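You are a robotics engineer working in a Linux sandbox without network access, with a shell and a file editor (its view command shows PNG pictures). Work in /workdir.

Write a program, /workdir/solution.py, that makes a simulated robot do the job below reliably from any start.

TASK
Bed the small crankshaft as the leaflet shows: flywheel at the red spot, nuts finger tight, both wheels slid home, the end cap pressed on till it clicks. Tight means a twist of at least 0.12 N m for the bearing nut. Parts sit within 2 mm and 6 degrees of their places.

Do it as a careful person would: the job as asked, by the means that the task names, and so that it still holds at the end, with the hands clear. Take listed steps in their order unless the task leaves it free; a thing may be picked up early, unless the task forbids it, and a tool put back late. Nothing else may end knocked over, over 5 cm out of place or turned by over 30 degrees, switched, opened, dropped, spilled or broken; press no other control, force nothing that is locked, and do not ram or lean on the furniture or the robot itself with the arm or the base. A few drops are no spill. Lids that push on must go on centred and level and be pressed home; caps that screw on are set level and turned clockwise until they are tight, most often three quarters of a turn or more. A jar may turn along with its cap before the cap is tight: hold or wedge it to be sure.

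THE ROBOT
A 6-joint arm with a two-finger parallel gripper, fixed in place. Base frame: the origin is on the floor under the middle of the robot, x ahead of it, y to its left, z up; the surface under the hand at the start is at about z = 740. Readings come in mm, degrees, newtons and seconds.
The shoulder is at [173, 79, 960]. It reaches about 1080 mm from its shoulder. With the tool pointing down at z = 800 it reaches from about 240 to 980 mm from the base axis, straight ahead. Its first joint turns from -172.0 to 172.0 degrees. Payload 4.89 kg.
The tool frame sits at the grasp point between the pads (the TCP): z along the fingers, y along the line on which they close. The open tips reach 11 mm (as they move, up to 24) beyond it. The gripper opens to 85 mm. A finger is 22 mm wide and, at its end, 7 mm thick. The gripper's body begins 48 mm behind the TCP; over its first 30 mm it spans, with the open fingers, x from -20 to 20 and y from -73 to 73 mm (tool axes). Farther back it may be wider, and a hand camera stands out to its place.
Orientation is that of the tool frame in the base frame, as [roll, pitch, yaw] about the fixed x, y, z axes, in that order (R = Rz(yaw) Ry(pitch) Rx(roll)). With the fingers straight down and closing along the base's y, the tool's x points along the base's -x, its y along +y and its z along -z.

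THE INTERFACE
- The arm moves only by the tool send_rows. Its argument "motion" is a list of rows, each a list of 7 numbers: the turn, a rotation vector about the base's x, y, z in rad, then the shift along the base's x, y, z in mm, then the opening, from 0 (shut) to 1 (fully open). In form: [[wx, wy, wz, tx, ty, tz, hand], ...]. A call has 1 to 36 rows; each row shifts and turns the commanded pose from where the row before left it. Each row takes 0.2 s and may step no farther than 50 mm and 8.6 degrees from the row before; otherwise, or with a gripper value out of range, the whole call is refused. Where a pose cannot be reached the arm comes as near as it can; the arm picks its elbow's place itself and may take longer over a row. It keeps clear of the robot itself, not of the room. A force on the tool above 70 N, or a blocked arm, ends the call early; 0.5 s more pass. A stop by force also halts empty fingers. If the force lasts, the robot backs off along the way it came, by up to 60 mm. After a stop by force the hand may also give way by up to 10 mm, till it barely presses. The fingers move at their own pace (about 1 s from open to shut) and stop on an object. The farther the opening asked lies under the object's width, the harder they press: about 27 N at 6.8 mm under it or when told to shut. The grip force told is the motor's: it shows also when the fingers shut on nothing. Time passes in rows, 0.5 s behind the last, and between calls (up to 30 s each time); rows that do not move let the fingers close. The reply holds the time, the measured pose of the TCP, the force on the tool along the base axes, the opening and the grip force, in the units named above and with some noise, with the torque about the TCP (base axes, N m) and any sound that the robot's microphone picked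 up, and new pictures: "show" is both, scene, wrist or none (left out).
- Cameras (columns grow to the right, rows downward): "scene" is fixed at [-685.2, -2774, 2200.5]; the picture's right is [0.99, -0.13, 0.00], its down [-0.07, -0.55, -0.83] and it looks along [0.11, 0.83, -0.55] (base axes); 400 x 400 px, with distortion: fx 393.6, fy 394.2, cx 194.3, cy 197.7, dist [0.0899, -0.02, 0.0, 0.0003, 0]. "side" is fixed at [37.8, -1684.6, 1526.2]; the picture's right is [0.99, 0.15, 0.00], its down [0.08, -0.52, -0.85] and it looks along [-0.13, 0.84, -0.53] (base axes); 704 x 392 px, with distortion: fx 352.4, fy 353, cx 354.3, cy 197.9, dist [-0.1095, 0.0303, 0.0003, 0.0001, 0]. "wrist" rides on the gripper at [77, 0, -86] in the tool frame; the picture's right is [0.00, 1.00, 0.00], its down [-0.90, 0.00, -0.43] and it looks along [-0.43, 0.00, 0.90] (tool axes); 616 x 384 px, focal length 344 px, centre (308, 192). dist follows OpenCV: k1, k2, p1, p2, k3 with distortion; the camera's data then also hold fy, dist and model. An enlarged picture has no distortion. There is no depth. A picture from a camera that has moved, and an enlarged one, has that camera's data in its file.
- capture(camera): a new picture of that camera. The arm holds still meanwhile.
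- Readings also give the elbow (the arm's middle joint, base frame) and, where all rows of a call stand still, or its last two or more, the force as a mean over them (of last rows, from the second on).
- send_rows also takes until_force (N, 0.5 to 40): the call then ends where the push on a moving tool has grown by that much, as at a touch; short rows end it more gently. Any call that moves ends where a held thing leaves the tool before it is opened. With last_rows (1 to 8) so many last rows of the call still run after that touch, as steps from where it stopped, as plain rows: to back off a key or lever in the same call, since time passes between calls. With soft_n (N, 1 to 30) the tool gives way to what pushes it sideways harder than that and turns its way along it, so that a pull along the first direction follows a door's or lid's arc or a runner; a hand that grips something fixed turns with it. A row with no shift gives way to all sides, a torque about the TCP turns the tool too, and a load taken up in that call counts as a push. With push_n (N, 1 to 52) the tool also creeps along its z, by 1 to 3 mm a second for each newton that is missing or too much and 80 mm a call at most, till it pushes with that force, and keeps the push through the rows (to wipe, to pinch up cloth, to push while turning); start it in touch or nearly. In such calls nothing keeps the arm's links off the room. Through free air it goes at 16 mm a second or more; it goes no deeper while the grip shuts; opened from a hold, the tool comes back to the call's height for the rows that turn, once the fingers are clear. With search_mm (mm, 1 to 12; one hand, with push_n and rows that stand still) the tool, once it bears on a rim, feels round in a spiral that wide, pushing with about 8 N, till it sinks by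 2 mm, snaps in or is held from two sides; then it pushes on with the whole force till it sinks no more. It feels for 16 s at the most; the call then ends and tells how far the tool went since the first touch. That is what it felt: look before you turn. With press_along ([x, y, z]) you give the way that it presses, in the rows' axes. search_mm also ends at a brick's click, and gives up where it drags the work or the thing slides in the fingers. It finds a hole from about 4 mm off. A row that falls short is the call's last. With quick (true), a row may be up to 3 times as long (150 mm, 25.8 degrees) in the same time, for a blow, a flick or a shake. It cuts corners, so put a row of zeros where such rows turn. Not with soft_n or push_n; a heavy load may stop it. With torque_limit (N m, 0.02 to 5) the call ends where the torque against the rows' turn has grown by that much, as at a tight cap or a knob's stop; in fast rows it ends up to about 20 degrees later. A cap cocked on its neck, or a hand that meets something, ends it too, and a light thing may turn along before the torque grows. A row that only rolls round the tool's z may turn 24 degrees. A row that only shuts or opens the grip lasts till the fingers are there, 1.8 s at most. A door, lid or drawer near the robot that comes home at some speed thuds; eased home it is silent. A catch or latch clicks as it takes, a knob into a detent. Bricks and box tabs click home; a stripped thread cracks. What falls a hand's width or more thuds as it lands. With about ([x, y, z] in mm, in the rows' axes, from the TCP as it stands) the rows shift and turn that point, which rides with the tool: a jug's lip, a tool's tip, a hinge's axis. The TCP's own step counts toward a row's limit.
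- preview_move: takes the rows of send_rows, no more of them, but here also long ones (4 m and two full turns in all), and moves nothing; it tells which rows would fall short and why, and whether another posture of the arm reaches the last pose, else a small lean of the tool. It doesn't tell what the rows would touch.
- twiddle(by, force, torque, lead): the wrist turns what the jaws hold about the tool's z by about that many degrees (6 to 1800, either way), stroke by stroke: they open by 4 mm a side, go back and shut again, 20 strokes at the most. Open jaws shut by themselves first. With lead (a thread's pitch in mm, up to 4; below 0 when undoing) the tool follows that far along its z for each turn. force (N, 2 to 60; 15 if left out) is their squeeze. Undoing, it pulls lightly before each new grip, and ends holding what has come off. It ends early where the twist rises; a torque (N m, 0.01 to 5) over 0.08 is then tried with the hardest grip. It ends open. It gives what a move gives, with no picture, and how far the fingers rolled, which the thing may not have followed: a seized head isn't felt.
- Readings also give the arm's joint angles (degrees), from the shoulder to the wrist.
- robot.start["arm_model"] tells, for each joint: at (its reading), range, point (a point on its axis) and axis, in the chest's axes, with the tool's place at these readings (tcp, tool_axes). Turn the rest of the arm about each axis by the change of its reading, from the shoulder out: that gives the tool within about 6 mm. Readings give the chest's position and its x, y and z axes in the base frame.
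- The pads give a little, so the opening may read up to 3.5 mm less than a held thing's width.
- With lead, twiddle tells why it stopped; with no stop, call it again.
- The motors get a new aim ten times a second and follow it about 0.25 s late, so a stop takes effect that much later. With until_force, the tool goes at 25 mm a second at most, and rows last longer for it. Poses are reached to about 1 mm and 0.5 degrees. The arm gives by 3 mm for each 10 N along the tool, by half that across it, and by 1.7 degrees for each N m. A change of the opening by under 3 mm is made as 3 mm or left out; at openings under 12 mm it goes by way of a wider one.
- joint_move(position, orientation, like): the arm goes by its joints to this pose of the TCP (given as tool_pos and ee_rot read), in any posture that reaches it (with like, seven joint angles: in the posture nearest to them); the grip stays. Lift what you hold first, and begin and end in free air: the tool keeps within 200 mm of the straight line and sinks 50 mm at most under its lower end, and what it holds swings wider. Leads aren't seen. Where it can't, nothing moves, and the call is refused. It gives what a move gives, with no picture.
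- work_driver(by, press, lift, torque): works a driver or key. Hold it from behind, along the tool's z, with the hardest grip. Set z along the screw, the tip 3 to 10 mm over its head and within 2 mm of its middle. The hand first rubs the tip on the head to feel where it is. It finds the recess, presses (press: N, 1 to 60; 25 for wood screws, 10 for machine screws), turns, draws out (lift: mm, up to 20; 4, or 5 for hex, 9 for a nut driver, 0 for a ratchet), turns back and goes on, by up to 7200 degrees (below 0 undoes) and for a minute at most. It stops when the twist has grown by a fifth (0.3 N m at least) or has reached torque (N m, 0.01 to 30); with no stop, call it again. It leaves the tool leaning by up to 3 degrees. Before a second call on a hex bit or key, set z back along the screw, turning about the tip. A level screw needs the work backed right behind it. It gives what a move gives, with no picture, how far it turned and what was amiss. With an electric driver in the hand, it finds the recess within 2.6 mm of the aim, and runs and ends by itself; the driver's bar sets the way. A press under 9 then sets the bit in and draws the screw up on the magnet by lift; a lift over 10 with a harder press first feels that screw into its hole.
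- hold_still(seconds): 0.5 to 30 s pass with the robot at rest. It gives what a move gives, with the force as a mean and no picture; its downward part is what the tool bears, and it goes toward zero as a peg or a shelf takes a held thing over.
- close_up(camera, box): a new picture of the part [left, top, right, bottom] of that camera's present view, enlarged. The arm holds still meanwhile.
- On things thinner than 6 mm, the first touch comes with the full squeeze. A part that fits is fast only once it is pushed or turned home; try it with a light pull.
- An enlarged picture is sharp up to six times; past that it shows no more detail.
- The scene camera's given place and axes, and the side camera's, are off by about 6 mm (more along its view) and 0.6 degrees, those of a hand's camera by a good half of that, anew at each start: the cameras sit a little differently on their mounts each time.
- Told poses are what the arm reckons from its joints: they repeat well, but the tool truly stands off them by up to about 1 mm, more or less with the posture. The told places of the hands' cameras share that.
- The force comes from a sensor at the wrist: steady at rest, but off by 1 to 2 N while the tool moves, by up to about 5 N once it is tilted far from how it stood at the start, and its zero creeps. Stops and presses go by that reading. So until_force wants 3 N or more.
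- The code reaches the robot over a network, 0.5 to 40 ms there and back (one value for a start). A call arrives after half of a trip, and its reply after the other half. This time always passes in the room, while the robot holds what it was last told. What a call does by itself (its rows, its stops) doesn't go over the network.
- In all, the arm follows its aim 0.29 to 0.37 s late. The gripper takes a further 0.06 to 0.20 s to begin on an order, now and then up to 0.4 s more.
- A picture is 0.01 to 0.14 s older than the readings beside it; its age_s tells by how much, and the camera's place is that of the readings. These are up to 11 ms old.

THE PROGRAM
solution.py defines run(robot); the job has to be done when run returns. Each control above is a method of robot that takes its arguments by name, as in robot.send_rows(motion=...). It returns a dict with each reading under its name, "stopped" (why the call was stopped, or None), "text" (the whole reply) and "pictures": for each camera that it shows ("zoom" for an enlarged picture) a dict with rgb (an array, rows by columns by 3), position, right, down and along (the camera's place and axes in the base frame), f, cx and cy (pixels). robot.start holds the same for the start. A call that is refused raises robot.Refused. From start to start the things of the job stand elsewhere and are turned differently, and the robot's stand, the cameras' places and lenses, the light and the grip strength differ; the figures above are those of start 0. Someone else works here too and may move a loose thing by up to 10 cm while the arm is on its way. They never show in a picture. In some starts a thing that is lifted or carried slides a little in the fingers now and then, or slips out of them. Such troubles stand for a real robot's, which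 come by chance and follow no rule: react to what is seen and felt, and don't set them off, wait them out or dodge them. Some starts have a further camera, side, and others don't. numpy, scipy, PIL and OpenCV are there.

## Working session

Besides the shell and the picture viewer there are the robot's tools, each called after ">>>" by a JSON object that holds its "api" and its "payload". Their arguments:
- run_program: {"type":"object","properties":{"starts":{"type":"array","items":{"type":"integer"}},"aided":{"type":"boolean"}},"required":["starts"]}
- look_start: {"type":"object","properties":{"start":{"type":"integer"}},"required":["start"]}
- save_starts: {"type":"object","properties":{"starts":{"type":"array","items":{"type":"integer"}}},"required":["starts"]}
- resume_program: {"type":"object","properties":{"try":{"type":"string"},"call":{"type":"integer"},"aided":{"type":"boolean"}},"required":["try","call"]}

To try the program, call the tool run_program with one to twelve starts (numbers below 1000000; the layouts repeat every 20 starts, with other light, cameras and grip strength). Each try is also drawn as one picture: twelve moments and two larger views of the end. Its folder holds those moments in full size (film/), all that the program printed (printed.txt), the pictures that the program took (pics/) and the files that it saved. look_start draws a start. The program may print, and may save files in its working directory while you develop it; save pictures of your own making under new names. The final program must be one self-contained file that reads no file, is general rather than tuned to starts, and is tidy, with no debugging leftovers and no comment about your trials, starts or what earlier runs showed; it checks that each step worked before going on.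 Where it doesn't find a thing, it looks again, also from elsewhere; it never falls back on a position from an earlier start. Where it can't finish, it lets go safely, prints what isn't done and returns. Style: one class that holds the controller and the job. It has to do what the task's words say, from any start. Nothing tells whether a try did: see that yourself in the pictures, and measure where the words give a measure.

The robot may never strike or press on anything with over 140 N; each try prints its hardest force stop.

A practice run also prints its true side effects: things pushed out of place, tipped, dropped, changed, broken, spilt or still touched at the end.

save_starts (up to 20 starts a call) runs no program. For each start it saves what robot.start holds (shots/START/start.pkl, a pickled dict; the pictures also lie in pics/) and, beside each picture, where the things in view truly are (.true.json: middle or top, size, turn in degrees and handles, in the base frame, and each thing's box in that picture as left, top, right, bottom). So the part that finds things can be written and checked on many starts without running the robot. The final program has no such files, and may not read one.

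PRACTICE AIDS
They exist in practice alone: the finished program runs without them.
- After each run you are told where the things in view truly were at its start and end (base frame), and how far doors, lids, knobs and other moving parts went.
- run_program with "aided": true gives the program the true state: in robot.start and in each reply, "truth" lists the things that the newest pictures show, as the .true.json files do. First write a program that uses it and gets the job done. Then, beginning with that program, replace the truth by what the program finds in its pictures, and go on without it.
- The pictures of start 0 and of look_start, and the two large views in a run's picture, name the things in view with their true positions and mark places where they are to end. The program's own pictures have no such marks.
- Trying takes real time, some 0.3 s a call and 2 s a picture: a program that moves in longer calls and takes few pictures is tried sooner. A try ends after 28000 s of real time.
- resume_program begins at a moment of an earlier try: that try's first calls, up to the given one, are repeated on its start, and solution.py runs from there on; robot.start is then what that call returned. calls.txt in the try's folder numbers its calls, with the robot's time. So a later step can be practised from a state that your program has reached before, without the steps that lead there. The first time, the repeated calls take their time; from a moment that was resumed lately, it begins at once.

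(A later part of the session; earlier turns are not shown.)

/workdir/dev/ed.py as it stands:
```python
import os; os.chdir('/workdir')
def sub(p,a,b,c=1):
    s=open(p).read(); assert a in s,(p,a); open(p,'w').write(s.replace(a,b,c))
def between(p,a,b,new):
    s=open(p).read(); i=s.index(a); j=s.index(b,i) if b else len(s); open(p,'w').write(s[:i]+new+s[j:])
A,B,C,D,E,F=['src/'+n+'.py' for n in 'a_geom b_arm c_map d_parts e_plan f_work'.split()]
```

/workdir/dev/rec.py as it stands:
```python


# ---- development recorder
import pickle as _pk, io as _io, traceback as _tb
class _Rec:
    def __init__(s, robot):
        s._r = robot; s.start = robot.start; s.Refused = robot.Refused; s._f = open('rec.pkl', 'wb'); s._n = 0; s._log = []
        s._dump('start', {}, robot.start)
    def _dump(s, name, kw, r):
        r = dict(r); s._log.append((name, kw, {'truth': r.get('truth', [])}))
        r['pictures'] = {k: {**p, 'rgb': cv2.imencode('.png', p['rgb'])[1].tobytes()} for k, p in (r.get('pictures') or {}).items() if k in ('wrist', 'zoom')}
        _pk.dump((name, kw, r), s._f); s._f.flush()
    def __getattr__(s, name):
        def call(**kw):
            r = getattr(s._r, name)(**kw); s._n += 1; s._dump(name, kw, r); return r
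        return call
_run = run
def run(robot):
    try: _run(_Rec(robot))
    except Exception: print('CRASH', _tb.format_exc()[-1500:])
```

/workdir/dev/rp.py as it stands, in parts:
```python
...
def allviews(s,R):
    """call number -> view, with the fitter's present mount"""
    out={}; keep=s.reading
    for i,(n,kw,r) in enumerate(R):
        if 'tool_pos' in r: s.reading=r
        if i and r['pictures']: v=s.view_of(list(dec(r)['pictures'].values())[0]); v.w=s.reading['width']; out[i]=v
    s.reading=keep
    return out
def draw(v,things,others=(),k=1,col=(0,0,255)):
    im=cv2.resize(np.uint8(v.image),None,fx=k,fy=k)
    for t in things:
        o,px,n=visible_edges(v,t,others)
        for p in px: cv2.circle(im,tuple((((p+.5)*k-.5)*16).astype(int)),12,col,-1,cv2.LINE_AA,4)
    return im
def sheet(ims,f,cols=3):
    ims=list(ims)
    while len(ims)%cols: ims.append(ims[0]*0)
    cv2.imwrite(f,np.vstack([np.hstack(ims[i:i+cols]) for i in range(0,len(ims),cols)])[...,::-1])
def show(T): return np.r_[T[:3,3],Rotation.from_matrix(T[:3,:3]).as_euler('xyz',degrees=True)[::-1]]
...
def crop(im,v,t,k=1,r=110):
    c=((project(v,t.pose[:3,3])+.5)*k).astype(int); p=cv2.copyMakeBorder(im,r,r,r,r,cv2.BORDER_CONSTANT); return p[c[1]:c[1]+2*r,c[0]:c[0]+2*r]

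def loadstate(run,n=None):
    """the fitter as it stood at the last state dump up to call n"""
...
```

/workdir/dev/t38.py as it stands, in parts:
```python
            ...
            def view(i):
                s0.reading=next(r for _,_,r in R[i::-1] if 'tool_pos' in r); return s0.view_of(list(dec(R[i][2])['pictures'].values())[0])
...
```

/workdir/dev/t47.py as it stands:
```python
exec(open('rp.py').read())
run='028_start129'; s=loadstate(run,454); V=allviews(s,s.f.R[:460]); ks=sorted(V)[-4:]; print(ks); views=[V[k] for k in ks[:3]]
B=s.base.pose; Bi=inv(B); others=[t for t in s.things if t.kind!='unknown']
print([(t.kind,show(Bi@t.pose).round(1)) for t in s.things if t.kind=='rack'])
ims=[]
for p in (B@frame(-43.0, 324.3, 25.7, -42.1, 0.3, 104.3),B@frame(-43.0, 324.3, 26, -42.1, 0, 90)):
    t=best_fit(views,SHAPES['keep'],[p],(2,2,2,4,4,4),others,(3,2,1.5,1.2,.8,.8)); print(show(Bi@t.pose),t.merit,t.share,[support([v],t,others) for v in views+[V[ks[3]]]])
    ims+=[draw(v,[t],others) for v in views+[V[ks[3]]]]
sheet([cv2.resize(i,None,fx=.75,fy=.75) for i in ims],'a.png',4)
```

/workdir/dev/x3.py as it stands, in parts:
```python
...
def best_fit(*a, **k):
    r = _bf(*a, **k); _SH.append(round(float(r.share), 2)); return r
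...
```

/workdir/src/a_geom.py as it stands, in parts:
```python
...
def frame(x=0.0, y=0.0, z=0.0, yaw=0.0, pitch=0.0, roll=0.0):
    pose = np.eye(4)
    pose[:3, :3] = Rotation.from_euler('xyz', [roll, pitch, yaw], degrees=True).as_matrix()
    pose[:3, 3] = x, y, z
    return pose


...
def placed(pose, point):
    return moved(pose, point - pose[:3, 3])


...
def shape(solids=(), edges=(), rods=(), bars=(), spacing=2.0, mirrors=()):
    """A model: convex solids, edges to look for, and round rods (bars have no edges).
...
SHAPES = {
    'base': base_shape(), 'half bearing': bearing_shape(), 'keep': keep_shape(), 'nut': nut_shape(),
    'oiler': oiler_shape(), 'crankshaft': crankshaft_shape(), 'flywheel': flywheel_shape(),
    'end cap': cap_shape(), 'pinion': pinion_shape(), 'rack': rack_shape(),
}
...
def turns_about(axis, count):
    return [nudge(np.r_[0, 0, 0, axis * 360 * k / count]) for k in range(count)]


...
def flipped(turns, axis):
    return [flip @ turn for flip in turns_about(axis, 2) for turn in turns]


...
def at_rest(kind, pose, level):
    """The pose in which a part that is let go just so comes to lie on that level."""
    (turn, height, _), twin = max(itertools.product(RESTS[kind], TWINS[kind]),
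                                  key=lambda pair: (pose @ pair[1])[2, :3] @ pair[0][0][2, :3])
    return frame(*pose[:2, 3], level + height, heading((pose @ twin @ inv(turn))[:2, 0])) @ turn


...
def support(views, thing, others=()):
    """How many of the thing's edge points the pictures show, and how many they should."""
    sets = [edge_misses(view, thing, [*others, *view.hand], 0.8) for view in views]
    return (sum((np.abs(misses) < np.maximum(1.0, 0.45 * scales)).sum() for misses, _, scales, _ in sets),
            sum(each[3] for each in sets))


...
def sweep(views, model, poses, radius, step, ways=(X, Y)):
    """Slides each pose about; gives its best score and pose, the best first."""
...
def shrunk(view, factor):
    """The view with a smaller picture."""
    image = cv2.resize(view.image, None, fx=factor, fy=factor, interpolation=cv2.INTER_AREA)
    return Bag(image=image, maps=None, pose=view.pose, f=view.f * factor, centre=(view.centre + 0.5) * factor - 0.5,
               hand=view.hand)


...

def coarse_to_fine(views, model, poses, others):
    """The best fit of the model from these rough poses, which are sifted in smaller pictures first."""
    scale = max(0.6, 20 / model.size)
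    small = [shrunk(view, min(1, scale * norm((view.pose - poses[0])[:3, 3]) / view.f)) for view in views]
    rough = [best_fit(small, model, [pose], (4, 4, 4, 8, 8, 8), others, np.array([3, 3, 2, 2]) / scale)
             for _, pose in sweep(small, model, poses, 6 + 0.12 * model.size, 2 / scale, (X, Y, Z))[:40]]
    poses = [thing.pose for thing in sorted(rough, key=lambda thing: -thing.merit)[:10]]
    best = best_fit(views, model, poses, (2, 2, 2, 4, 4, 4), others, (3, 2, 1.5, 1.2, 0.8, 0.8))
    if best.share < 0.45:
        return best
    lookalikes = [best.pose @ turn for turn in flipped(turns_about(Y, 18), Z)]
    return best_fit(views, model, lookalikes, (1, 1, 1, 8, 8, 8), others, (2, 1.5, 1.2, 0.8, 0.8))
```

View /workdir/dev/a.png

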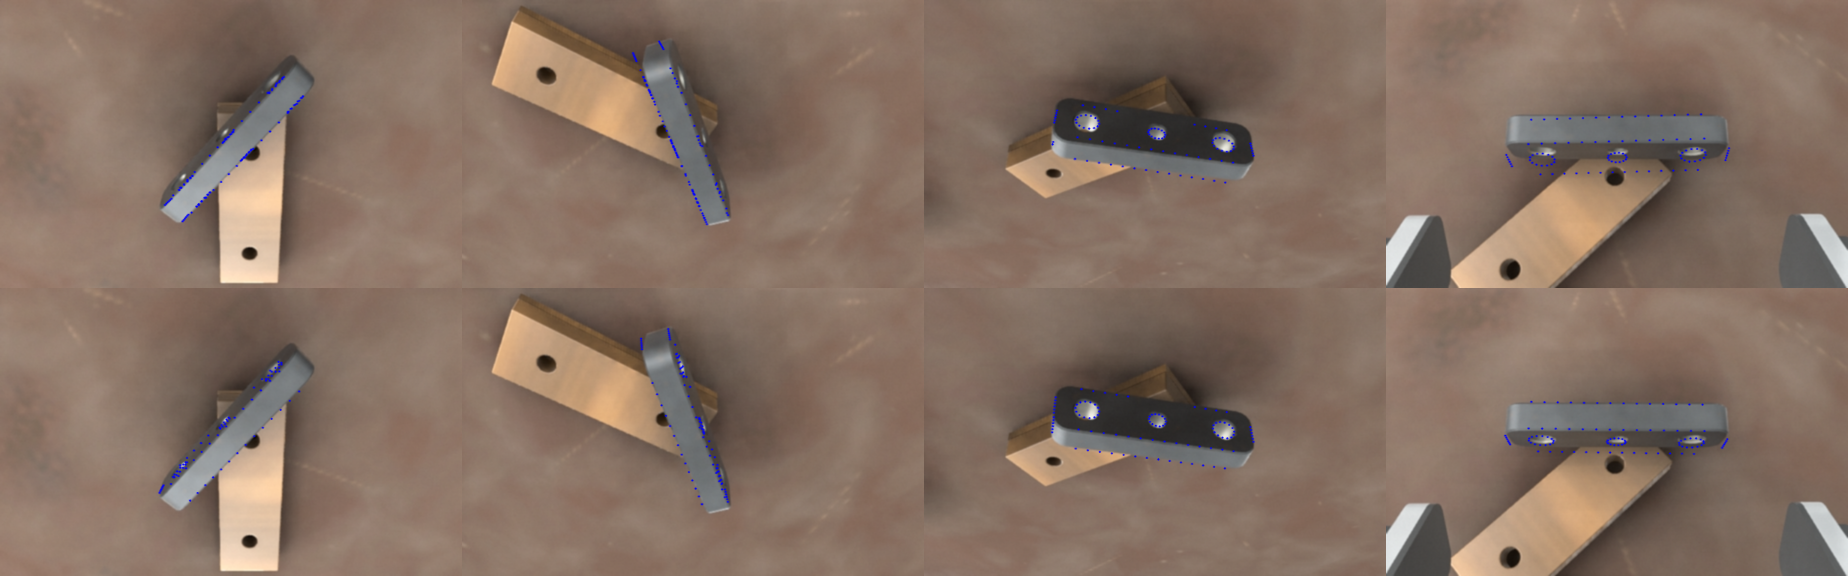

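```bash
cd /workdir/dev; cat >> t47.py <<'E'
p=B@frame(-43.0, 324.3, 25.7, -42.1, 0.3, 104.3); lv=placed(at_rest('keep',p,0),p[:3,3]); print(show(Bi@lv))
g=sweep(views,SHAPES['keep'],[placed(frame(yaw=a)@lv,lv[:3,3]) for a in (-3,0,3)],6,1,(X,Y,Z))
t=best_fit(views,SHAPES['keep'],[q for _,q in g],(1,1,1,1,1,3),others,(2,1.5,1.2,.8,.8)); print(show(Bi@t.pose),t.merit,t.share,[support([v],t,others) for v in views+[V[ks[3]]]])
sheet([cv2.resize(draw(v,[t],others),None,fx=.75,fy=.75) for v in views+[V[ks[3]]]],'a.png',4)
E
python t47.py | tail -2
```

```text
[-43.  324.3  25.7 -42.1  -0.   90. ]
[-44.07 322.33  24.84 -42.27   0.27  92.12] 143.8 0.7985074626865671 [(np.int64(61), 80), (np.int64(69), 90), (np.int64(84), 98), (np.int64(48), 92)]
```

```bash
cd /workdir/dev; cat > /tmp/e.py <<'E'
exec(open('ed.py').read())
between(A,"def coarse_to_fine(",None,'''def coarse_to_fine(views, kind, poses, others):
    """The best fit of a part from these rough poses, which are sifted in smaller pictures first."""
    model = SHAPES[kind]
    scale = max(0.6, 20 / model.size)
    small = [shrunk(view, min(1, scale * norm((view.pose - poses[0])[:3, 3]) / view.f)) for view in views]
    rough = [best_fit(small, model, [pose], (4, 4, 4, 8, 8, 8), others, np.array([3, 3, 2, 2]) / scale)
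             for _, pose in sweep(small, model, poses, 6 + 0.12 * model.size, 2 / scale, (X, Y, Z))[:40]]
    poses = [thing.pose for thing in sorted(rough, key=lambda thing: -thing.merit)[:10]]
    best = best_fit(views, model, poses, (2, 2, 2, 4, 4, 4), others, (3, 2, 1.5, 1.2, 0.8, 0.8))
    if best.share < 0.45:
        return best
    level = placed(at_rest(kind, best.pose, 0), best.pose[:3, 3])
    lookalikes = [best.pose @ turn for turn in flipped(turns_about(Y, 18), Z)]
    lookalikes.append(sweep(views, model, [level], 6, 1, (X, Y, Z))[0][1])
    return best_fit(views, model, lookalikes, (1, 1, 1, 8, 8, 8), others, (2, 1.5, 1.2, 0.8, 0.8))
''')
sub(D,"coarse_to_fine(views, model, poses, others)","coarse_to_fine(views, kind, poses, others)")
E
python /tmp/e.py; cat > t48.py <<'E'
exec(open('rp.py').read())
ims=[]
for run,n,p6 in (('028_start128',466,(105.9,-46.9,50.2,3.8,-39,78.9)),('025_start9',412,(106,48,49,-48,0,1)),('025_start12',432,(-15,15,90,-74,-29,77)),('028_start128',515,(131.6,10,9.8,148.9,1.1,178.9))):
    s=loadstate(run,n); V=allviews(s,s.f.R[:n+1]); ks=sorted(V)[-3:]; views=[V[k] for k in ks]
    B=s.base.pose; Bi=inv(B); others=[t for t in s.things if t.kind!='unknown']
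    for t in others:
        if not hasattr(t.shape,'mirrors') or t.shape.mirrors is False: t.shape.mirrors=()
    t=best_fit(views,SHAPES['nut'],[B@frame(*p6)],(1,1,1,4,4,4),others); print(run,show(Bi@t.pose),t.merit,t.share,[support([v],t,others) for v in views])
    ims+=[crop(draw(v,[t],others),v,t) for v in views]
sheet(ims,'a.png',6)
E
python t48.py
```

```text
028_start128 [105.9  -46.98  50.14   4.17 -39.21  78.27] 11.299999999999999 0.71875 [(np.int64(23), 32), (np.int64(0), 0), (np.int64(0), 0)]
025_start9 [106.41  48.16  49.02 -48.02   0.08   0.74] 76.0 1.0 [(np.int64(0), 0), (np.int64(38), 38), (np.int64(38), 38)]
025_start12 [-14.69  15.12  90.16 -73.37 -28.48  76.93] 4.399999999999999 0.625 [(np.int64(20), 32), (np.int64(0), 0), (np.int64(0), 0)]
028_start128 [131.59  10.02   9.76 148.89   1.14 178.91] 109.4 0.9824561403508771 [(np.int64(37), 38), (np.int64(38), 38), (np.int64(37), 38)]Traceback (most recent call last):
  File "/workdir/dev/t48.py", line 10, in <module>
    sheet(ims,'a.png',6)
    ~~~~~^^^^^^^^^^^^^^^
  File "<string>", line 39, in sheet
    return _nx.concatenate(arrs, 1, dtype=dtype, casting=casting)
           ~~~~~~~~~~~~~~~^^^^^^^^^^^^^^^^^^^^^^^^^^^^^^^^^^^^^^^
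ValueError: all the input array dimensions except for the concatenation axis must match exactly, but along dimension 0, the array at index 0 has size 220 and the array at index 1 has size 166
```

View /workdir/dev/a.png

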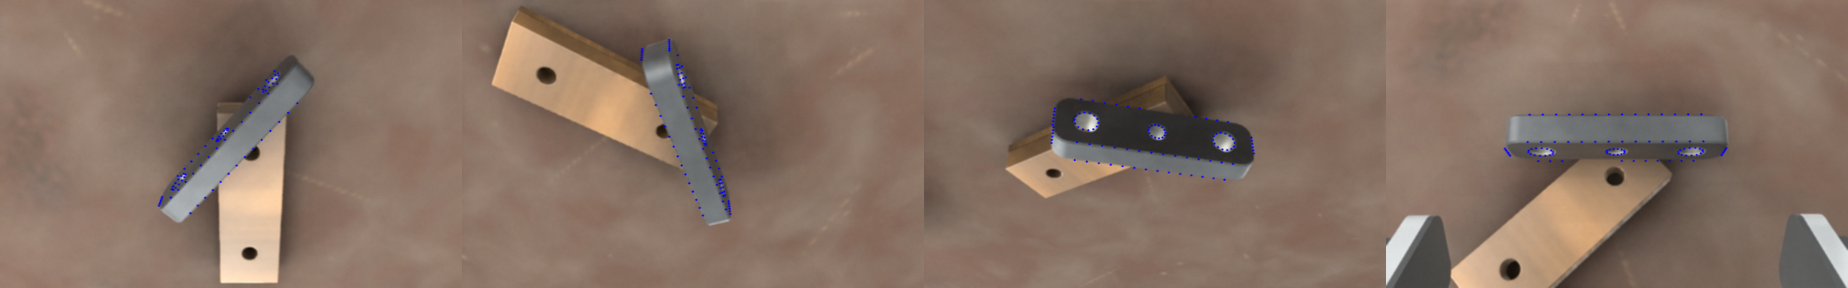

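```bash
cd /workdir; wc -l src/*.py; cat dev/build.sh; cat src/d_parts.py
```

```text
  827 src/a_geom.py
  232 src/b_arm.py
   99 src/c_map.py
  165 src/d_parts.py
  199 src/e_plan.py
  358 src/f_work.py
 1880 total
#!/bin/bash
cd /workdir; cat src/[a-z]_*.py > dev/core.py; cat dev/core.py $1 dev/rec.py > solution.py; python -c "import ast;ast.parse(open('solution.py').read())"

    # ---- finding the loose parts

    def look_at(self, points, height, best_slant=20, earlier=()):
        """A near picture of these points, from where few of them are hidden and unlike the earlier views."""
        target = points.mean(0)
        points = points[::len(points) // 60 + 1]
        near = [(inv(thing.pose), thing.shape.faces) for thing in self.things if thing is not self.held
                and 1 < norm(thing.pose[:3, 3] - target) < 150 + thing.shape.size]
        options = []
        for yaw, slant, distance in itertools.product(range(0, 360, 30), (20, 5, 35, 50), (200, 250, 320)):
            pose = self.viewpoint(target, distance, yaw + heading(self.base.pose[:2, 0]), slant)
            if reachable(pose):
                eye = carry(pose, self.mount[:3, 3])
                hidden = np.any([screened(carry(back, points), carry(back, eye), faces) for back, faces in near]
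                                + [np.zeros(len(points), bool)], axis=0)
                alike = sum(max(0, unit(eye - target) @ unit(view.pose[:3, 3] - target) - 0.75) for view in earlier)
                options.append((8 * hidden.mean() + 16 * alike + abs(slant - best_slant) / 20 + distance / 100
                                + way_between(self.aim, pose, None)[1] / 200, pose))
        return self.look_from([pose for _, pose in sorted(options, key=lambda option: option[0])], target, height)

    def recognise(self, view, patch):
        """The part that best explains the picture at this patch, if any does."""
        radius = np.clip(norm(np.ptp(patch, axis=0)) / 3.5, 9, 30)
        missing = [kind for kind in RESTS if kind not in STANDS and self.lacks(kind)]
        best, best_merit = None, 3
        for kind in missing:
            for turn, height, period in RESTS[kind]:
                yaws = np.arange(0, period or 1, min(8, 130 / SHAPES[kind].size))
                poses = [frame(*patch.mean(0)[:2], self.table + height, yaw) @ turn for yaw in yaws]
                for _, pose in sweep([view], SHAPES[kind], poses, radius, 1)[:3]:
                    part = Bag(kind=kind, shape=SHAPES[kind], pose=pose)
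                    share = fit([view], part, (3, 3, 0.5, 0, 0, 6), self.things, (1.5, 1.2, 0.8, 0.8))
                    covered = pick_pixels(silhouette(view, [part], 1), project(view, patch)).mean()
                    worth = merit([view], part, self.things) * covered ** 3 if share > 0.55 else 0
                    if worth > best_merit:
                        best, best_merit = part, worth
        return best

    def map_parts(self, views):
        """Takes a near look at everything on the table that is not yet known."""
        patches = self.patches(views)
        while patches:
            patches.sort(key=lambda patch: -norm(patch.mean(0) - self.aim[:3, 3]))
            patch = patches.pop()
            size = norm(np.ptp(patch, axis=0))
            wanted = size < 260 and any(self.lacks(kind) for kind in RESTS if kind not in STANDS)
            view = self.look_at(patch, np.clip(size + 45, 75, 170)) if wanted else None
            if view is None:
                self.add_pillar('unknown', patch, 40)
            for _ in range(4 if view else 0):
                rest = [each for each in self.patches([view]) if len(each) > 22
                        and norm(each[:, None, :] - patch[::len(patch) // 40 + 1], axis=2).min() < 5]
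                if not rest:
                    break
                part = self.recognise(view, max(rest, key=len))
                if part:
                    self.add(part.kind, part.shape, part.pose)
                else:
                    self.add_pillar('unknown', max(rest, key=len), 30)

    def lacks(self, kind):
        return sum(thing.kind == kind for thing in self.things) < COUNTS[kind]

    def loose(self, kind):
        return [thing for thing in self.things if thing.kind == kind and not thing.fitted]

    def find_again(self, step, point, quickly):
        """Looks for a part that was last known to be near the point, wherever and however it now lies."""
        kind = step.kind
        self.set_opening(85)
        if quickly and kind not in STANDS:
            self.look_round(point)
        if self.lacks(kind):
            self.search_table(kind, point)
        for first in [part for part in self.first_parts if part.kind == kind and kind in STANDS]:
            self.search_space(kind, carry(first.pose, first.shape.skin), 1)
        self.search_space(kind, carry(self.base.pose @ step.place, SHAPES[kind].skin), 4)

    def look_round(self, point):
        """Brings the map up to date round a place where something may have been moved or dropped."""
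        point, views = np.r_[point[:2], self.table], []
        self.set_opening(85)
        for turn in (-50, 50):
            views.append(self.look_from(self.viewpoint(point, distance, heading(point) + turn * share, slant)
                                        for share in (1, 0.5) for distance in (380, 330) for slant in (15, 28, 0, -15)))
        self.remap([view for view in views if view])

    def remap(self, views):
        """Forgets the loose things that have gone from these pictures, and finds those that are new."""
        loose = [thing for thing in self.things if thing.kind in (*TWINS, 'unknown')]
        for thing in [thing for thing in loose if not thing.fitted and not thing.stand]:
            seen = bare = 0
            for view in views:
                others = [other for other in self.things if other is not thing] + view.hand
                spot = silhouette(view, [thing]) & ~silhouette(view, others)
                seen, bare = seen + spot.sum(), bare + (spot & ~foreground(view, self.table_tint)).sum()
            if seen > 100 and (bare > 0.7 * seen or thing.kind == 'unknown'):
                self.forget(thing)
        self.map_parts(views)

    def novelties(self, pairs):
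        """The points of each piece of space that is filled by something that the map lacks.

        pairs are the first views of the table, each with a new one from the same place.
        """
        grid = np.stack(np.meshgrid(*(np.arange(*span, 4.0) for span in ((-380, 420), (-560, 620), (3, 132))),
                                    indexing='ij'), -1)
        cells = carry(self.base.pose, grid)
        parts = [thing for thing in self.things if thing.kind in TWINS]
        fixtures = [thing for thing in self.things if thing.kind in ('base', 'stand', 'rack', 'leaflet')]
        seen, filled = np.zeros((2, *grid.shape[:3]), np.int8)
        for old, view in pairs:
            was = silhouette(view, self.first_parts, 3)
            blind = was & silhouette(view, fixtures, 2) | silhouette(view, parts + view.hand, 2.5)
            new = foreground(view, self.table_tint) & (differences(old, view) | was) & ~blind
            new = ndimage.binary_dilation(ndimage.binary_opening(new, np.ones((2, 2))), iterations=2)
            pixels = project(view, cells)
            shown = in_picture(view, pixels) & pick_pixels(new | ~blind, pixels)
            shown &= carry(inv(view.pose), cells)[..., 2] < pick_pixels(depths(view, fixtures), pixels) + 2
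            seen += shown
            filled += shown & pick_pixels(new, pixels)
        filled = (filled >= 2) & (filled > 0.75 * seen)
        labels, count = ndimage.label(ndimage.binary_dilation(filled), np.ones((3, 3, 3)))
        cells, labels = cells[filled], labels[filled]
        return [cells[labels == k] for k in np.nonzero(np.bincount(labels) >= 10)[0]]

    def search_table(self, kind, point):
        """Takes the first pictures of the table again, and looks into what has changed since."""
        self.things = [thing for thing in self.things if thing.kind != 'unknown']
        pairs = [(old, view) for old in self.first_views if (view := self.look_from([old.tool]))]
        model = SHAPES[kind]
        spaces = [space for space in self.novelties(pairs) if norm(np.ptp(space[:, :2], axis=0)) > 0.7 * model.size]
        spaces.sort(key=lambda space: abs(np.log(2.5 * len(space) / len(model.skin)))
                    + norm((space.mean(0) - point)[:2]) / 300)
        guards = [self.add_pillar('unknown', space, space[:, 2].max() - self.table) for space in spaces]
        for space in spaces[:5]:
            self.search_space(kind, space, 10)
        for guard in guards:
            self.forget(guard)
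        self.remap([view for _, view in pairs])

    def search_space(self, kind, points, lots):
        """Looks from three sides for a missing part in the space that these points fill."""
        if not self.lacks(kind):
            return
        model, views = SHAPES[kind], []
        low = points[points[:, 2] < points[:, 2].min() + 2 * model.size]
        for slant in (15, 40, 40):
            view = self.look_at(low, max(70, 2.8 * model.size, norm(np.ptp(low, axis=0))), slant, views)
            views += [view] if view else []
        others = [thing for thing in self.things if thing.kind != 'unknown']
        for poses in itertools.islice(likely_poses(kind, points), lots if len(views) > 1 else 0):
            part = coarse_to_fine(views, kind, poses, others)
            if part.share > 0.6 and support(views, part, others)[0] > 0.35 * support(views, part)[1]:
                if part.merit > 100 or self.could_lie(part):
                    self.add(kind, model, part.pose)
                    return

    def could_lie(self, part):
        """Whether a part could lie so: sunk into nothing, and borne by something."""
        cloud = self.cloud(part.pose[:3, 3], part.shape.size + 10, self.loose('unknown'))
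        height = box_round(part, part.pose)[0, 0, 2] - self.table
        return height > -3 and overlap(part.shape, part.pose, cloud) < 4 and (
            height < 3 or overlap(part.shape, moved(part.pose, -5 * Z), cloud) > 2)
```

```bash
cd /workdir; sed -n 1,420p src/a_geom.py
```

```text
"""Beds the small crankshaft in its base, in the order that the leaflet gives.

Everything is found with the wrist camera, by fitting edge models of the kit's
parts to its pictures. Lengths are in mm and angles in degrees; a pose is a
4 x 4 matrix in the robot's base frame unless it is said to be in another.
"""
import itertools
from collections import Counter
from types import SimpleNamespace as Bag

import cv2
import numpy as np
from numpy.linalg import inv, norm
from scipy import ndimage
from scipy.spatial import ConvexHull, KDTree
from scipy.spatial.transform import Rotation

X, Y, Z = np.eye(3)


# ---------------------------------------------------------------- geometry

def frame(x=0.0, y=0.0, z=0.0, yaw=0.0, pitch=0.0, roll=0.0):
    pose = np.eye(4)
    pose[:3, :3] = Rotation.from_euler('xyz', [roll, pitch, yaw], degrees=True).as_matrix()
    pose[:3, 3] = x, y, z
    return pose


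def nudge(change):
    """The pose for a shift and a rotation vector, six numbers in all."""
    pose = frame(*change[:3])
    pose[:3, :3] = Rotation.from_rotvec(change[3:], degrees=True).as_matrix()
    return pose


def moved(pose, shift):
    pose = pose.copy()
    pose[:3, 3] += shift
    return pose


def placed(pose, point):
    return moved(pose, point - pose[:3, 3])


def carry(pose, points):
    return np.asarray(points, float) @ pose[:3, :3].T + pose[:3, 3]


def turn_between(a, b):
    return Rotation.from_matrix(b[:3, :3] @ a[:3, :3].T).as_rotvec(degrees=True)


def heading(vector):
    return np.degrees(np.arctan2(vector[1], vector[0]))


def wrap(angle, period=360):
    return (angle + period / 2) % period - period / 2


def unit(vector):
    return vector / norm(vector)


def block(xs, ys, zs):
    return np.array(list(itertools.product(xs, ys, zs)), float)


def polygon(centre, radius, axis, count, start=0.0, span=360.0):
    """Points on a circle about the x, y or z axis (0, 1, 2), with their tangents."""
    angle = np.radians(start + np.arange(count) * span / count)
    first, second = [k for k in range(3) if k != axis]
    marks = np.zeros((count, 6))
    marks[:, :3] = centre
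    marks[:, first] += radius * np.cos(angle)
    marks[:, second] += radius * np.sin(angle)
    marks[:, 3 + first], marks[:, 3 + second] = -np.sin(angle), np.cos(angle)
    return marks


def ring(centre, radius, axis=2):
    return polygon(centre, radius, axis, int(np.clip(3 * radius, 14, 60)))


def line(a, b, trim=1.0):
    """Points along a straight edge, with their tangents."""
    a, b = np.array(a, float), np.array(b, float)
    length, way = norm(b - a), unit(b - a)
    count = int(np.clip(length / 2, 1, 8 + length / 10))
    steps = trim + (np.arange(count) + 0.5) / count * (length - 2 * trim)
    return np.hstack([a + steps[:, None] * way, np.tile(way, (count, 1))])


def outline(corners, z, closed=True, trim=1.0):
    ends = zip(corners, list(corners[1:]) + list(corners[:1]) * closed)
    return np.vstack([line((*a, z), (*b, z), trim) for a, b in ends])


def rectangle(xs, ys, z):
    return outline([(xs[0], ys[0]), (xs[1], ys[0]), (xs[1], ys[1]), (xs[0], ys[1])], z, trim=2)


def uprights(corners, low, high):
    return np.vstack([line((*c, low), (*c, high)) for c in corners])


def rod(axis, low, high, radius, at=(0, 0)):
    return np.insert(np.array(at, float), axis, low), np.insert(np.array(at, float), axis, high), radius


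def flanks(rods, eye):
    """The lines along which round bars end, as seen from the eye."""
    marks = []
    for a, b, radius in rods:
        way = unit(b - a)
        towards = eye - a - way * ((eye - a) @ way)
        if norm(towards) > 2 * radius:
            cos = radius / norm(towards)
            aside = np.sqrt(1 - cos ** 2) * np.cross(way, unit(towards))
            for side in (-1, 1):
                offset = radius * (cos * unit(towards) + side * aside)
                marks.append(line(a + offset, b + offset))
    return marks


def skin(corners, spacing=3.0):
    """Points all over the surface of a convex body."""
    points = []
    for a, b, c in corners[ConvexHull(corners).simplices]:
        count = int(max(norm(b - a), norm(c - a), norm(c - b)) / spacing) + 1
        i, j = np.triu_indices(count + 1)
        points.append(a + np.outer(i / count, b - a) + np.outer(1 - j / count, c - a))
    points = np.vstack(points)
    return points[np.unique(np.round(points / spacing), axis=0, return_index=True)[1]]


def shape(solids=(), edges=(), rods=(), bars=(), spacing=2.0, mirrors=()):
    """A model: convex solids, edges to look for, and round rods (bars have no edges).

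    mirrors are shiny faces, each a normal with edges that show only while the face does not mirror the table.
    """
    solids = list(solids)
    for a, b, radius in list(rods) + list(bars):
        axis = int(np.abs(b - a).argmax())
        solids.append(np.vstack([polygon(end, radius, axis, 16)[:, :3] for end in (a, b)]))
    corners = np.vstack(solids)
    return Bag(solids=solids, rods=list(rods), corners=corners, mirrors=mirrors,
               edges=np.vstack([np.zeros((0, 6)), *edges]),
               faces=[np.unique(ConvexHull(s).equations.round(5), axis=0) for s in solids],
               skin=np.vstack([corners] + [skin(s, spacing) for s in solids]),
               size=norm(corners, axis=1).max())


def screened(points, eye, faces):
    """Which points are hidden from the eye by convex bodies, given by their faces."""
    hidden = np.zeros(len(points), bool)
    for planes in faces:
        height = points @ planes[:, :3].T + planes[:, 3] + 0.45
        rise = (eye - points) @ planes[:, :3].T
        cut = -height / np.where(np.abs(rise) < 1e-9, 1e-9, rise)
        enters = np.where(rise <= -1e-9, cut, 0).max(1).clip(0)
        leaves = np.where(rise > -1e-9, cut, 1).min(1).clip(None, 1)
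        hidden |= enters < leaves
    return hidden


# ---------------------------------------------------------------- the kit

PEDESTAL_Y = 50.0     # the base's frame has y along the shaft, the red spot at -y
STUD_X = 27.0
SHAFT_Z = 75.0
PEDESTAL_TOP = 93.0
STUD_TOP = 111.5
RED_SPOT = (-36.0, -98.0, 12.5)
NUT_TORQUE = 0.24     # N m: finger tight, and well over the least that is asked
NUT_PITCH = 1.25
SIDES = (-1, 1)


def base_shape():
    solids = [block((-55, 55), (-120, 120), (0, 12)), block((-47, 47), (-74, 74), (12, 21.5))]
    edges = [rectangle((-54.5, 54.5), (-119.4, 119.4), 12.2), ring(RED_SPOT, 12)]
    rods = []
    for y in (-PEDESTAL_Y, PEDESTAL_Y):
        solids.append(block((-38, 38), (y - 11, y + 11), (21, 57)))
        for side in SIDES:
            solids.append(block((side * 13.5, side * 38), (y - 11, y + 11), (57, PEDESTAL_TOP)))
            edges.append(rectangle((side * 13.9, side * 37.7), (y - 10.75, y + 10.75), 93.1))
            edges.append(line((-12, y + side * 10.75, 57.1), (12, y + side * 10.75, 57.1)))
            rods.append(rod(2, PEDESTAL_TOP + 8, STUD_TOP - 1, 4, (side * STUD_X, y)))
    return shape(solids, edges, rods, spacing=3)


def bearing_shape():
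    """Channel up and along y."""
    half = [(7.2, -14), (16.5, -14), (16.5, -11.5), (13, -11.5), (13, 11.5), (16.5, 11.5), (16.5, 14), (7.2, 14)]
    solids, edges = [block((-13, 13), (-14, 14), (-9, 2))], []
    for side in SIDES:
        corners = [(side * x, y) for x, y in half]
        solids += [block((side * 7, side * 13), (-14, 14), (-9, 9)),
                   block((side * 13, side * 16.5), (-14, -11.5), (-9, 9)),
                   block((side * 13, side * 16.5), (11.5, 14), (-9, 9))]
        edges += [outline(corners, 9, trim=0.5), outline(corners, -9, False, 0.5),
                  line((-7, side * 14, -9), (7, side * 14, -9)),
                  uprights([corners[1], corners[6]], -9, 9),
                  polygon((0, side * 14, 9), 7.2, 1, 8, 190, 180)]
    return shape(solids, edges)


def keep_shape():
    corners = [(-39, -7), (-35, -11), (35, -11), (39, -7), (39, 7), (35, 11), (-35, 11), (-39, 7)]
    edges = []
    for z, side in itertools.product((-5, 5), SIDES):
        edges += [line((-33, side * 11, z), (33, side * 11, z)), line((side * 39, -6, z), (side * 39, 6, z)),
                  ring((side * STUD_X, 0, z), 4.45)]
    edges += [ring((0, 0, z), 3.36) for z in (-5, 5)]
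    return shape([np.array([(*c, z) for c in corners for z in (-5, 5)], float)], edges)


def nut_shape(chamfer=0.0):
    """Two flats face along y. The chamfers count as part of the ends unless they are in shade."""
    corners = polygon((0, 0, 0), 9.8, 2, 6)[:, :2]
    end = np.vstack([outline(corners * (1 - chamfer / 8.5), 5.5), ring((0, 0, 5.5), 4.45 + 0.7 * chamfer)])
    flat = outline([(-4.9, -4.7), (4.9, -4.7), (4.9, 4.7), (-4.9, 4.7)], 8.5, trim=0.5)
    faces = [(frame(roll=roll), end) for roll in (0, 180)] + [(frame(yaw=60 * k, roll=90), flat) for k in range(6)]
    return shape([np.array([(*c, z) for c in corners for z in (-5.5, 5.5)])],
                 mirrors=[(turn[:3, 2], carry(turn, marks.reshape(-1, 3)).reshape(-1, 6)) for turn, marks in faces])


def oiler_shape():
    """Stem down."""
    tip = np.vstack([polygon((0, 0, z), r, 2, 16)[:, :3] for z, r in ((-14, 2.1), (-13, 3))])
    return shape([tip], [ring((0, 0, 14), 7.22), ring((0, 0, -4.5), 7), ring((0, 0, -14), 2.1)],
                 [rod(2, -13, -5, 3), rod(2, -5, 10, 7)], [rod(2, 10.5, 14, 7.3)])


def crankshaft_shape(any_roll=False):
    """Along y, the red collar at -y, the crank hanging down. With any_roll, only what is round the axis has edges."""
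    rods = [rod(1, -104, -68, 6), rod(1, -68, -36, 7), rod(1, -32, -18, 7),
            rod(1, 18, 32, 7), rod(1, 36, 68, 7), rod(1, 68, 98, 5)]
    bars = [rod(1, -35.7, -32, 9.5), rod(1, 32, 35.7, 9.5)]
    (bars if any_roll else rods).append(rod(1, -8, 8, 7, (0, -22)))
    edges = [ring((0, y, 0), r, 1) for y, r in ((-103.8, 5.6), (-29, 7), (-21, 7), (97.8, 4.6))]
    for y in (-18, -8, 8, 18):
        edges.append(polygon((0, y, 0), 13.8, 1, 12, 7, 180))
        if not any_roll:
            edges.append(polygon((0, y, -22), 11.8, 1, 8, 191, 180))
            edges += [line((side * 13.8, y, -1), (side * 11.8, y, -23), 4) for side in SIDES]
    webs = [np.vstack([polygon((0, side * y, z), r, 1, 16)[:, :3] for y in (8, 18) for z, r in ((0, 14), (-22, 12))])
            for side in SIDES]
    return shape(webs, edges, rods, bars)


def flywheel_shape():
    """The spokes count as a full web."""
    inner, outer = (polygon((0, 0, 0), radius, 1, 18)[:, :3] for radius in (42, 50.4))
    rim = [np.array([circle[k - step] + 8 * side * Y for circle in (inner, outer) for step in (0, 1) for side in SIDES])
           for k in range(18)]
    edges = [ring((0, side * y, 0), r, 1) for side in SIDES for y, r in ((8, 49.7), (8, 42), (12, 11.7), (12, 6.3))]
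    wheel = shape(edges=edges, rods=[rod(1, -8, 8, 50), rod(1, -12, -8, 12), rod(1, 8, 12, 12)])
    wheel.skin = shape(rim, bars=[rod(1, -3.5, 3.5, 42), rod(1, -12, 12, 12)]).skin
    return wheel


def cap_shape():
    """Open towards +y."""
    cone = np.vstack([polygon((0, y, 0), r, 1, 16)[:, :3] for y, r in ((-10, 7.2), (-6, 11))])
    return shape([cone], [ring((0, y, 0), r, 1) for y, r in ((-10, 7.2), (-6, 11), (10, 10.8), (10, 6.5))],
                 [rod(1, -6, 10, 11)])


def pinion_shape():
    """The hub towards +y. Little weight is given to the toothed rims."""
    edges = [ring((0, y, 0), r, 1) for y, r in ((12, 9.7), (0, 10))]
    edges += [polygon((0, y, 0), r, 1, 24) for y, r in ((12, 5.3), (-12, 5.3), (0, 17.3), (-12, 17.3))]
    return shape(edges=edges, rods=[rod(1, 0, 12, 10), rod(1, -12, 0, 17.6)])


def stand_shape(ys, peg, low, high):
    """A block with a peg, in the frame of the part that hangs on it."""
    corners = list(itertools.product((-25, 25), ys))
    return shape([block((-25, 25), ys, (low, high))],
                 [rectangle((-24.6, 24.6), (ys[0] + 0.4, ys[1] - 0.4), high - 0.4), uprights(corners, low + 8, high - 2)],
                 bars=[rod(1, *peg, 4.5)], spacing=3)


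def cradle_shape():
    solids, edges = [block((-20, 20), (-57, 57), (-44, -38))], []
    for x, y in itertools.product(SIDES, SIDES):
        solids += [block((x * 7.5, x * 20), (y * 43, y * 57), (-38, 0.7)),
                   block((0, x * 20), (y * 43, y * 57), (-38, -7))]
        edges.append(rectangle((x * 8, x * 19.7), (y * 43.3, y * 56.7), 0.4))
    return shape(solids, edges, spacing=3)


def rack_shape():
    return shape([block((-45, 45), (-14, 14), (-15, 0))],
                 [rectangle((-45, 45), (-14, 14), 0)] + [ring((side * 25, 0, 0), 3.4) for side in SIDES], spacing=3)


def leaflet_shape(width):
    """A board that leans back from its front edge, which lies along y."""
    profile = [(-1, 0), (-1, 7), (148, 268), (156, 268), (195, 0)]
    return shape([np.array([(x, side * width / 2, z) for x, z in profile for side in SIDES])], spacing=5)


def pillar_shape(points, height):
    """Something unknown that covers these points of the table."""
    corners = np.vstack([points[:, :2] + (dx, dy) for dx in SIDES for dy in SIDES])
    corners = corners[ConvexHull(corners).vertices]
    return shape([np.array([(*c, z) for c in corners for z in (0, height)])], spacing=3 if height < 50 else 12)


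def joined(a, b):
    return Bag(edges=np.vstack([a.edges, b.edges]), rods=a.rods + b.rods, faces=a.faces + b.faces,
               size=max(a.size, b.size), mirrors=())


SHAPES = {
    'base': base_shape(), 'half bearing': bearing_shape(), 'keep': keep_shape(), 'nut': nut_shape(),
    'oiler': oiler_shape(), 'crankshaft': crankshaft_shape(), 'flywheel': flywheel_shape(),
    'end cap': cap_shape(), 'pinion': pinion_shape(), 'rack': rack_shape(),
}
HELD_SHAPES = {**SHAPES, 'nut': nut_shape(0.5)}
WAITING_SHAPES = {**SHAPES, 'crankshaft': crankshaft_shape(any_roll=True)}
STANDS = {    # what the part waits on, and the height of the part's axis there
    'crankshaft': (cradle_shape(), 44.0),
    'flywheel': (stand_shape((13, 37), (-5, 13), -61, 13), 61.0),
    'end cap': (stand_shape((11, 35), (0, 11), -44, 12), 44.0),
    'pinion': (stand_shape((-37, -13), (-13, 5), -44, 12), 44.0),
}
RESTS = {    # how a part can lie: its turn, the height of its middle, and the yaw after which it looks the same
    'half bearing': [(frame(), 9, 180), (frame(pitch=180), 9, 180), (frame(pitch=90), 16.5, 360),
                     (frame(roll=90), 14, 360)],
    'keep': [(frame(), 5, 180), (frame(roll=90), 11, 180)],
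    'nut': [(frame(), 5.5, 60), (frame(roll=90) @ frame(yaw=30), 8.5, 360)],
    'oiler': [(frame(), 14, 0), (frame(roll=88), 7.1, 360), (frame(roll=180), 14, 0)],
    'crankshaft': [(frame(pitch=84.8), 14, 360), (frame(pitch=-84.8), 14, 360)],
    'flywheel': [(frame(), 50, 180), (frame(roll=90), 12, 0)],
    'end cap': [(frame(), 11, 360), (frame(roll=90), 10, 0), (frame(roll=-90), 10, 0)],
    'pinion': [(frame(), 17.5, 360), (frame(roll=90), 12, 0), (frame(roll=-90), 12, 0)],
}


def turns_about(axis, count):
    return [nudge(np.r_[0, 0, 0, axis * 360 * k / count]) for k in range(count)]


def hold(axis, width, face, point=(0, 0, 0), depth=0.0, cost=0.0):
    """A grip: the closing axis, the width, the faces that the pads press on (as the corners of a flat
    box midway between them), a point between the pads, how far the tips go past it, and a cost."""
    spans = [np.linspace(low, high, int((high - low) / 1.5) + 1) for low, high in zip(*face)]
    return Bag(axis=axis, width=width, face=block(*spans), point=point, depth=depth, cost=cost)


def flipped(turns, axis):
    return [flip @ turn for flip in turns_about(axis, 2) for turn in turns]


TWINS = {    # the turns that leave a part as it was
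    'half bearing': turns_about(Z, 2), 'keep': flipped(turns_about(Z, 2), X), 'nut': flipped(turns_about(Z, 6), X),
    'oiler': turns_about(Z, 24), 'crankshaft': [frame()], 'flywheel': flipped(turns_about(Y, 24), Z),
    'end cap': turns_about(Y, 24), 'pinion': turns_about(Y, 24),
}
GRIPS = {
    'half bearing': [hold(Y, 28, ((-16, 0, -9), (16, 0, 9)), depth=depth, cost=cost)
                     for depth, cost in ((6, 0), (2, 0.2), (-2, 0.4))]
    + [hold(X, 33, ((0, 12, -9), (0, 14, 9)), 7 * Y, depth, cost) for depth, cost in ((6, 5), (0, 6))],
    'keep': [hold(Y, 22, ((-35, 0, -5), (35, 0, 5)), x * X, 3) for x in (0, 14, 26)]
    + [hold(X, 78, ((0, -7, -5), (0, 7, 5)), depth=3, cost=6),
       hold(Z, 10, ((-35, -11, 0), (35, 11, 0)), depth=3, cost=2)],
    'nut': [hold(X, 17, ((0, -4.5, -5.5), (0, 4.5, 5.5)), depth=depth, cost=cost) for depth, cost in ((3.5, 0), (0, 2))]
    + [hold(Y, 19.5, ((-3, 0, -5.5), (3, 0, 5.5)), depth=3.5, cost=2.5),
       hold(frame(yaw=75)[:3, 0], 18.5, ((-3, 0, -5.5), (3, 0, 5.5)), depth=3.5, cost=4),
       hold(Z, 11, ((-7, -7, 0), (7, 7, 0)), depth=3.5, cost=3)],
    'oiler': [hold(Y, 15, ((0, 0, -5), (0, 0, 14)), z * Z, 1, z / 4) for z in (0, 6)]
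    + [hold(Z, 28, ((-3, -3, 0), (3, 3, 0)), depth=4, cost=5)],
    'crankshaft': [hold(X, 28, ((0, -18, 0), (0, 18, 0)), depth=9),
                   hold(Y, 36, ((-10, 0, -32), (10, 0, -8)), -21 * Z, 8, 3),
                   hold(Z, 48, ((0, -18, -10), (0, 18, -10)), -10 * Z, 9, 2)],
    'flywheel': [hold(Y, 16, ((-18, 0, 42), (18, 0, 48)), 46 * Z, depth, cost) for depth, cost in ((16, 0), (6, 1))]
    + [hold(X, 24, ((0, 4, 0), (0, 12, 0)), y * Y, cost=3) for y in (5, 9.5, 13, 14.5)],
    'end cap': [hold(X, 22, ((0, -6, 0), (0, 10, 0)), -3 * Y, 7),
                hold(Y, 20, ((-6, 0, -6), (6, 0, 6)), depth=5, cost=4)],
    'pinion': [hold(X, 20, ((0, 0, 0), (0, 12, 0)), 13 * Y, 7), hold(X, 34, ((0, -12, 0), (0, 0, 0)), -2 * Y, 7, 2),
               hold(Y, 24, ((-8, 0, -8), (8, 0, 8)), depth=6, cost=4)],
}
WAYS_ON = {'flywheel': Y, 'end cap': Y, 'pinion': -Y}    # all else goes on downwards


def step(kind, place, entry, early=0.0):
    """A part's place on the base, how far before it the two first meet, and how far before it the hand lets go."""
    return Bag(kind=kind, place=place, way=WAYS_ON.get(kind, -Z), entry=entry, early=early,
               twins=turns_about(Y, 36) if kind == 'crankshaft' else TWINS[kind],
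               most_lean={'nut': 3, 'half bearing': 25, 'keep': 32}.get(kind, 48))


STEPS = [
    *(step('half bearing', frame(0, side * PEDESTAL_Y, SHAFT_Z - 9), 36) for side in SIDES),
    step('crankshaft', frame(0, 0, SHAFT_Z), 26),
    *(step('half bearing', frame(0, side * PEDESTAL_Y, SHAFT_Z + 9, pitch=180), 18) for side in SIDES),
    *(step('keep', frame(0, side * PEDESTAL_Y, PEDESTAL_TOP + 5), 18.5) for side in SIDES),
    *(step('nut', frame(x * STUD_X, y * PEDESTAL_Y, PEDESTAL_TOP + 15.5), 8.5, 7)
      for x, y in ((-1, -1), (1, 1), (1, -1), (-1, 1))),
    *(step('oiler', frame(0, side * PEDESTAL_Y, PEDESTAL_TOP + 15), 9) for side in SIDES),
    step('flywheel', frame(0, -80, SHAFT_Z), 36, 10),
    step('end cap', frame(0, -103, SHAFT_Z), 11),
    step('pinion', frame(0, 80, SHAFT_Z), 30),
]
COUNTS = Counter(each.kind for each in STEPS)


def quarter_turns(step, pose):
    """By how many quarter turns a part that lies so has to be tipped over for this step."""
    upward = max((step.place @ twin)[2, :3] @ pose[2, :3] for twin in step.twins)
    return int(upward < 0.7) + int(upward < -0.7)
```

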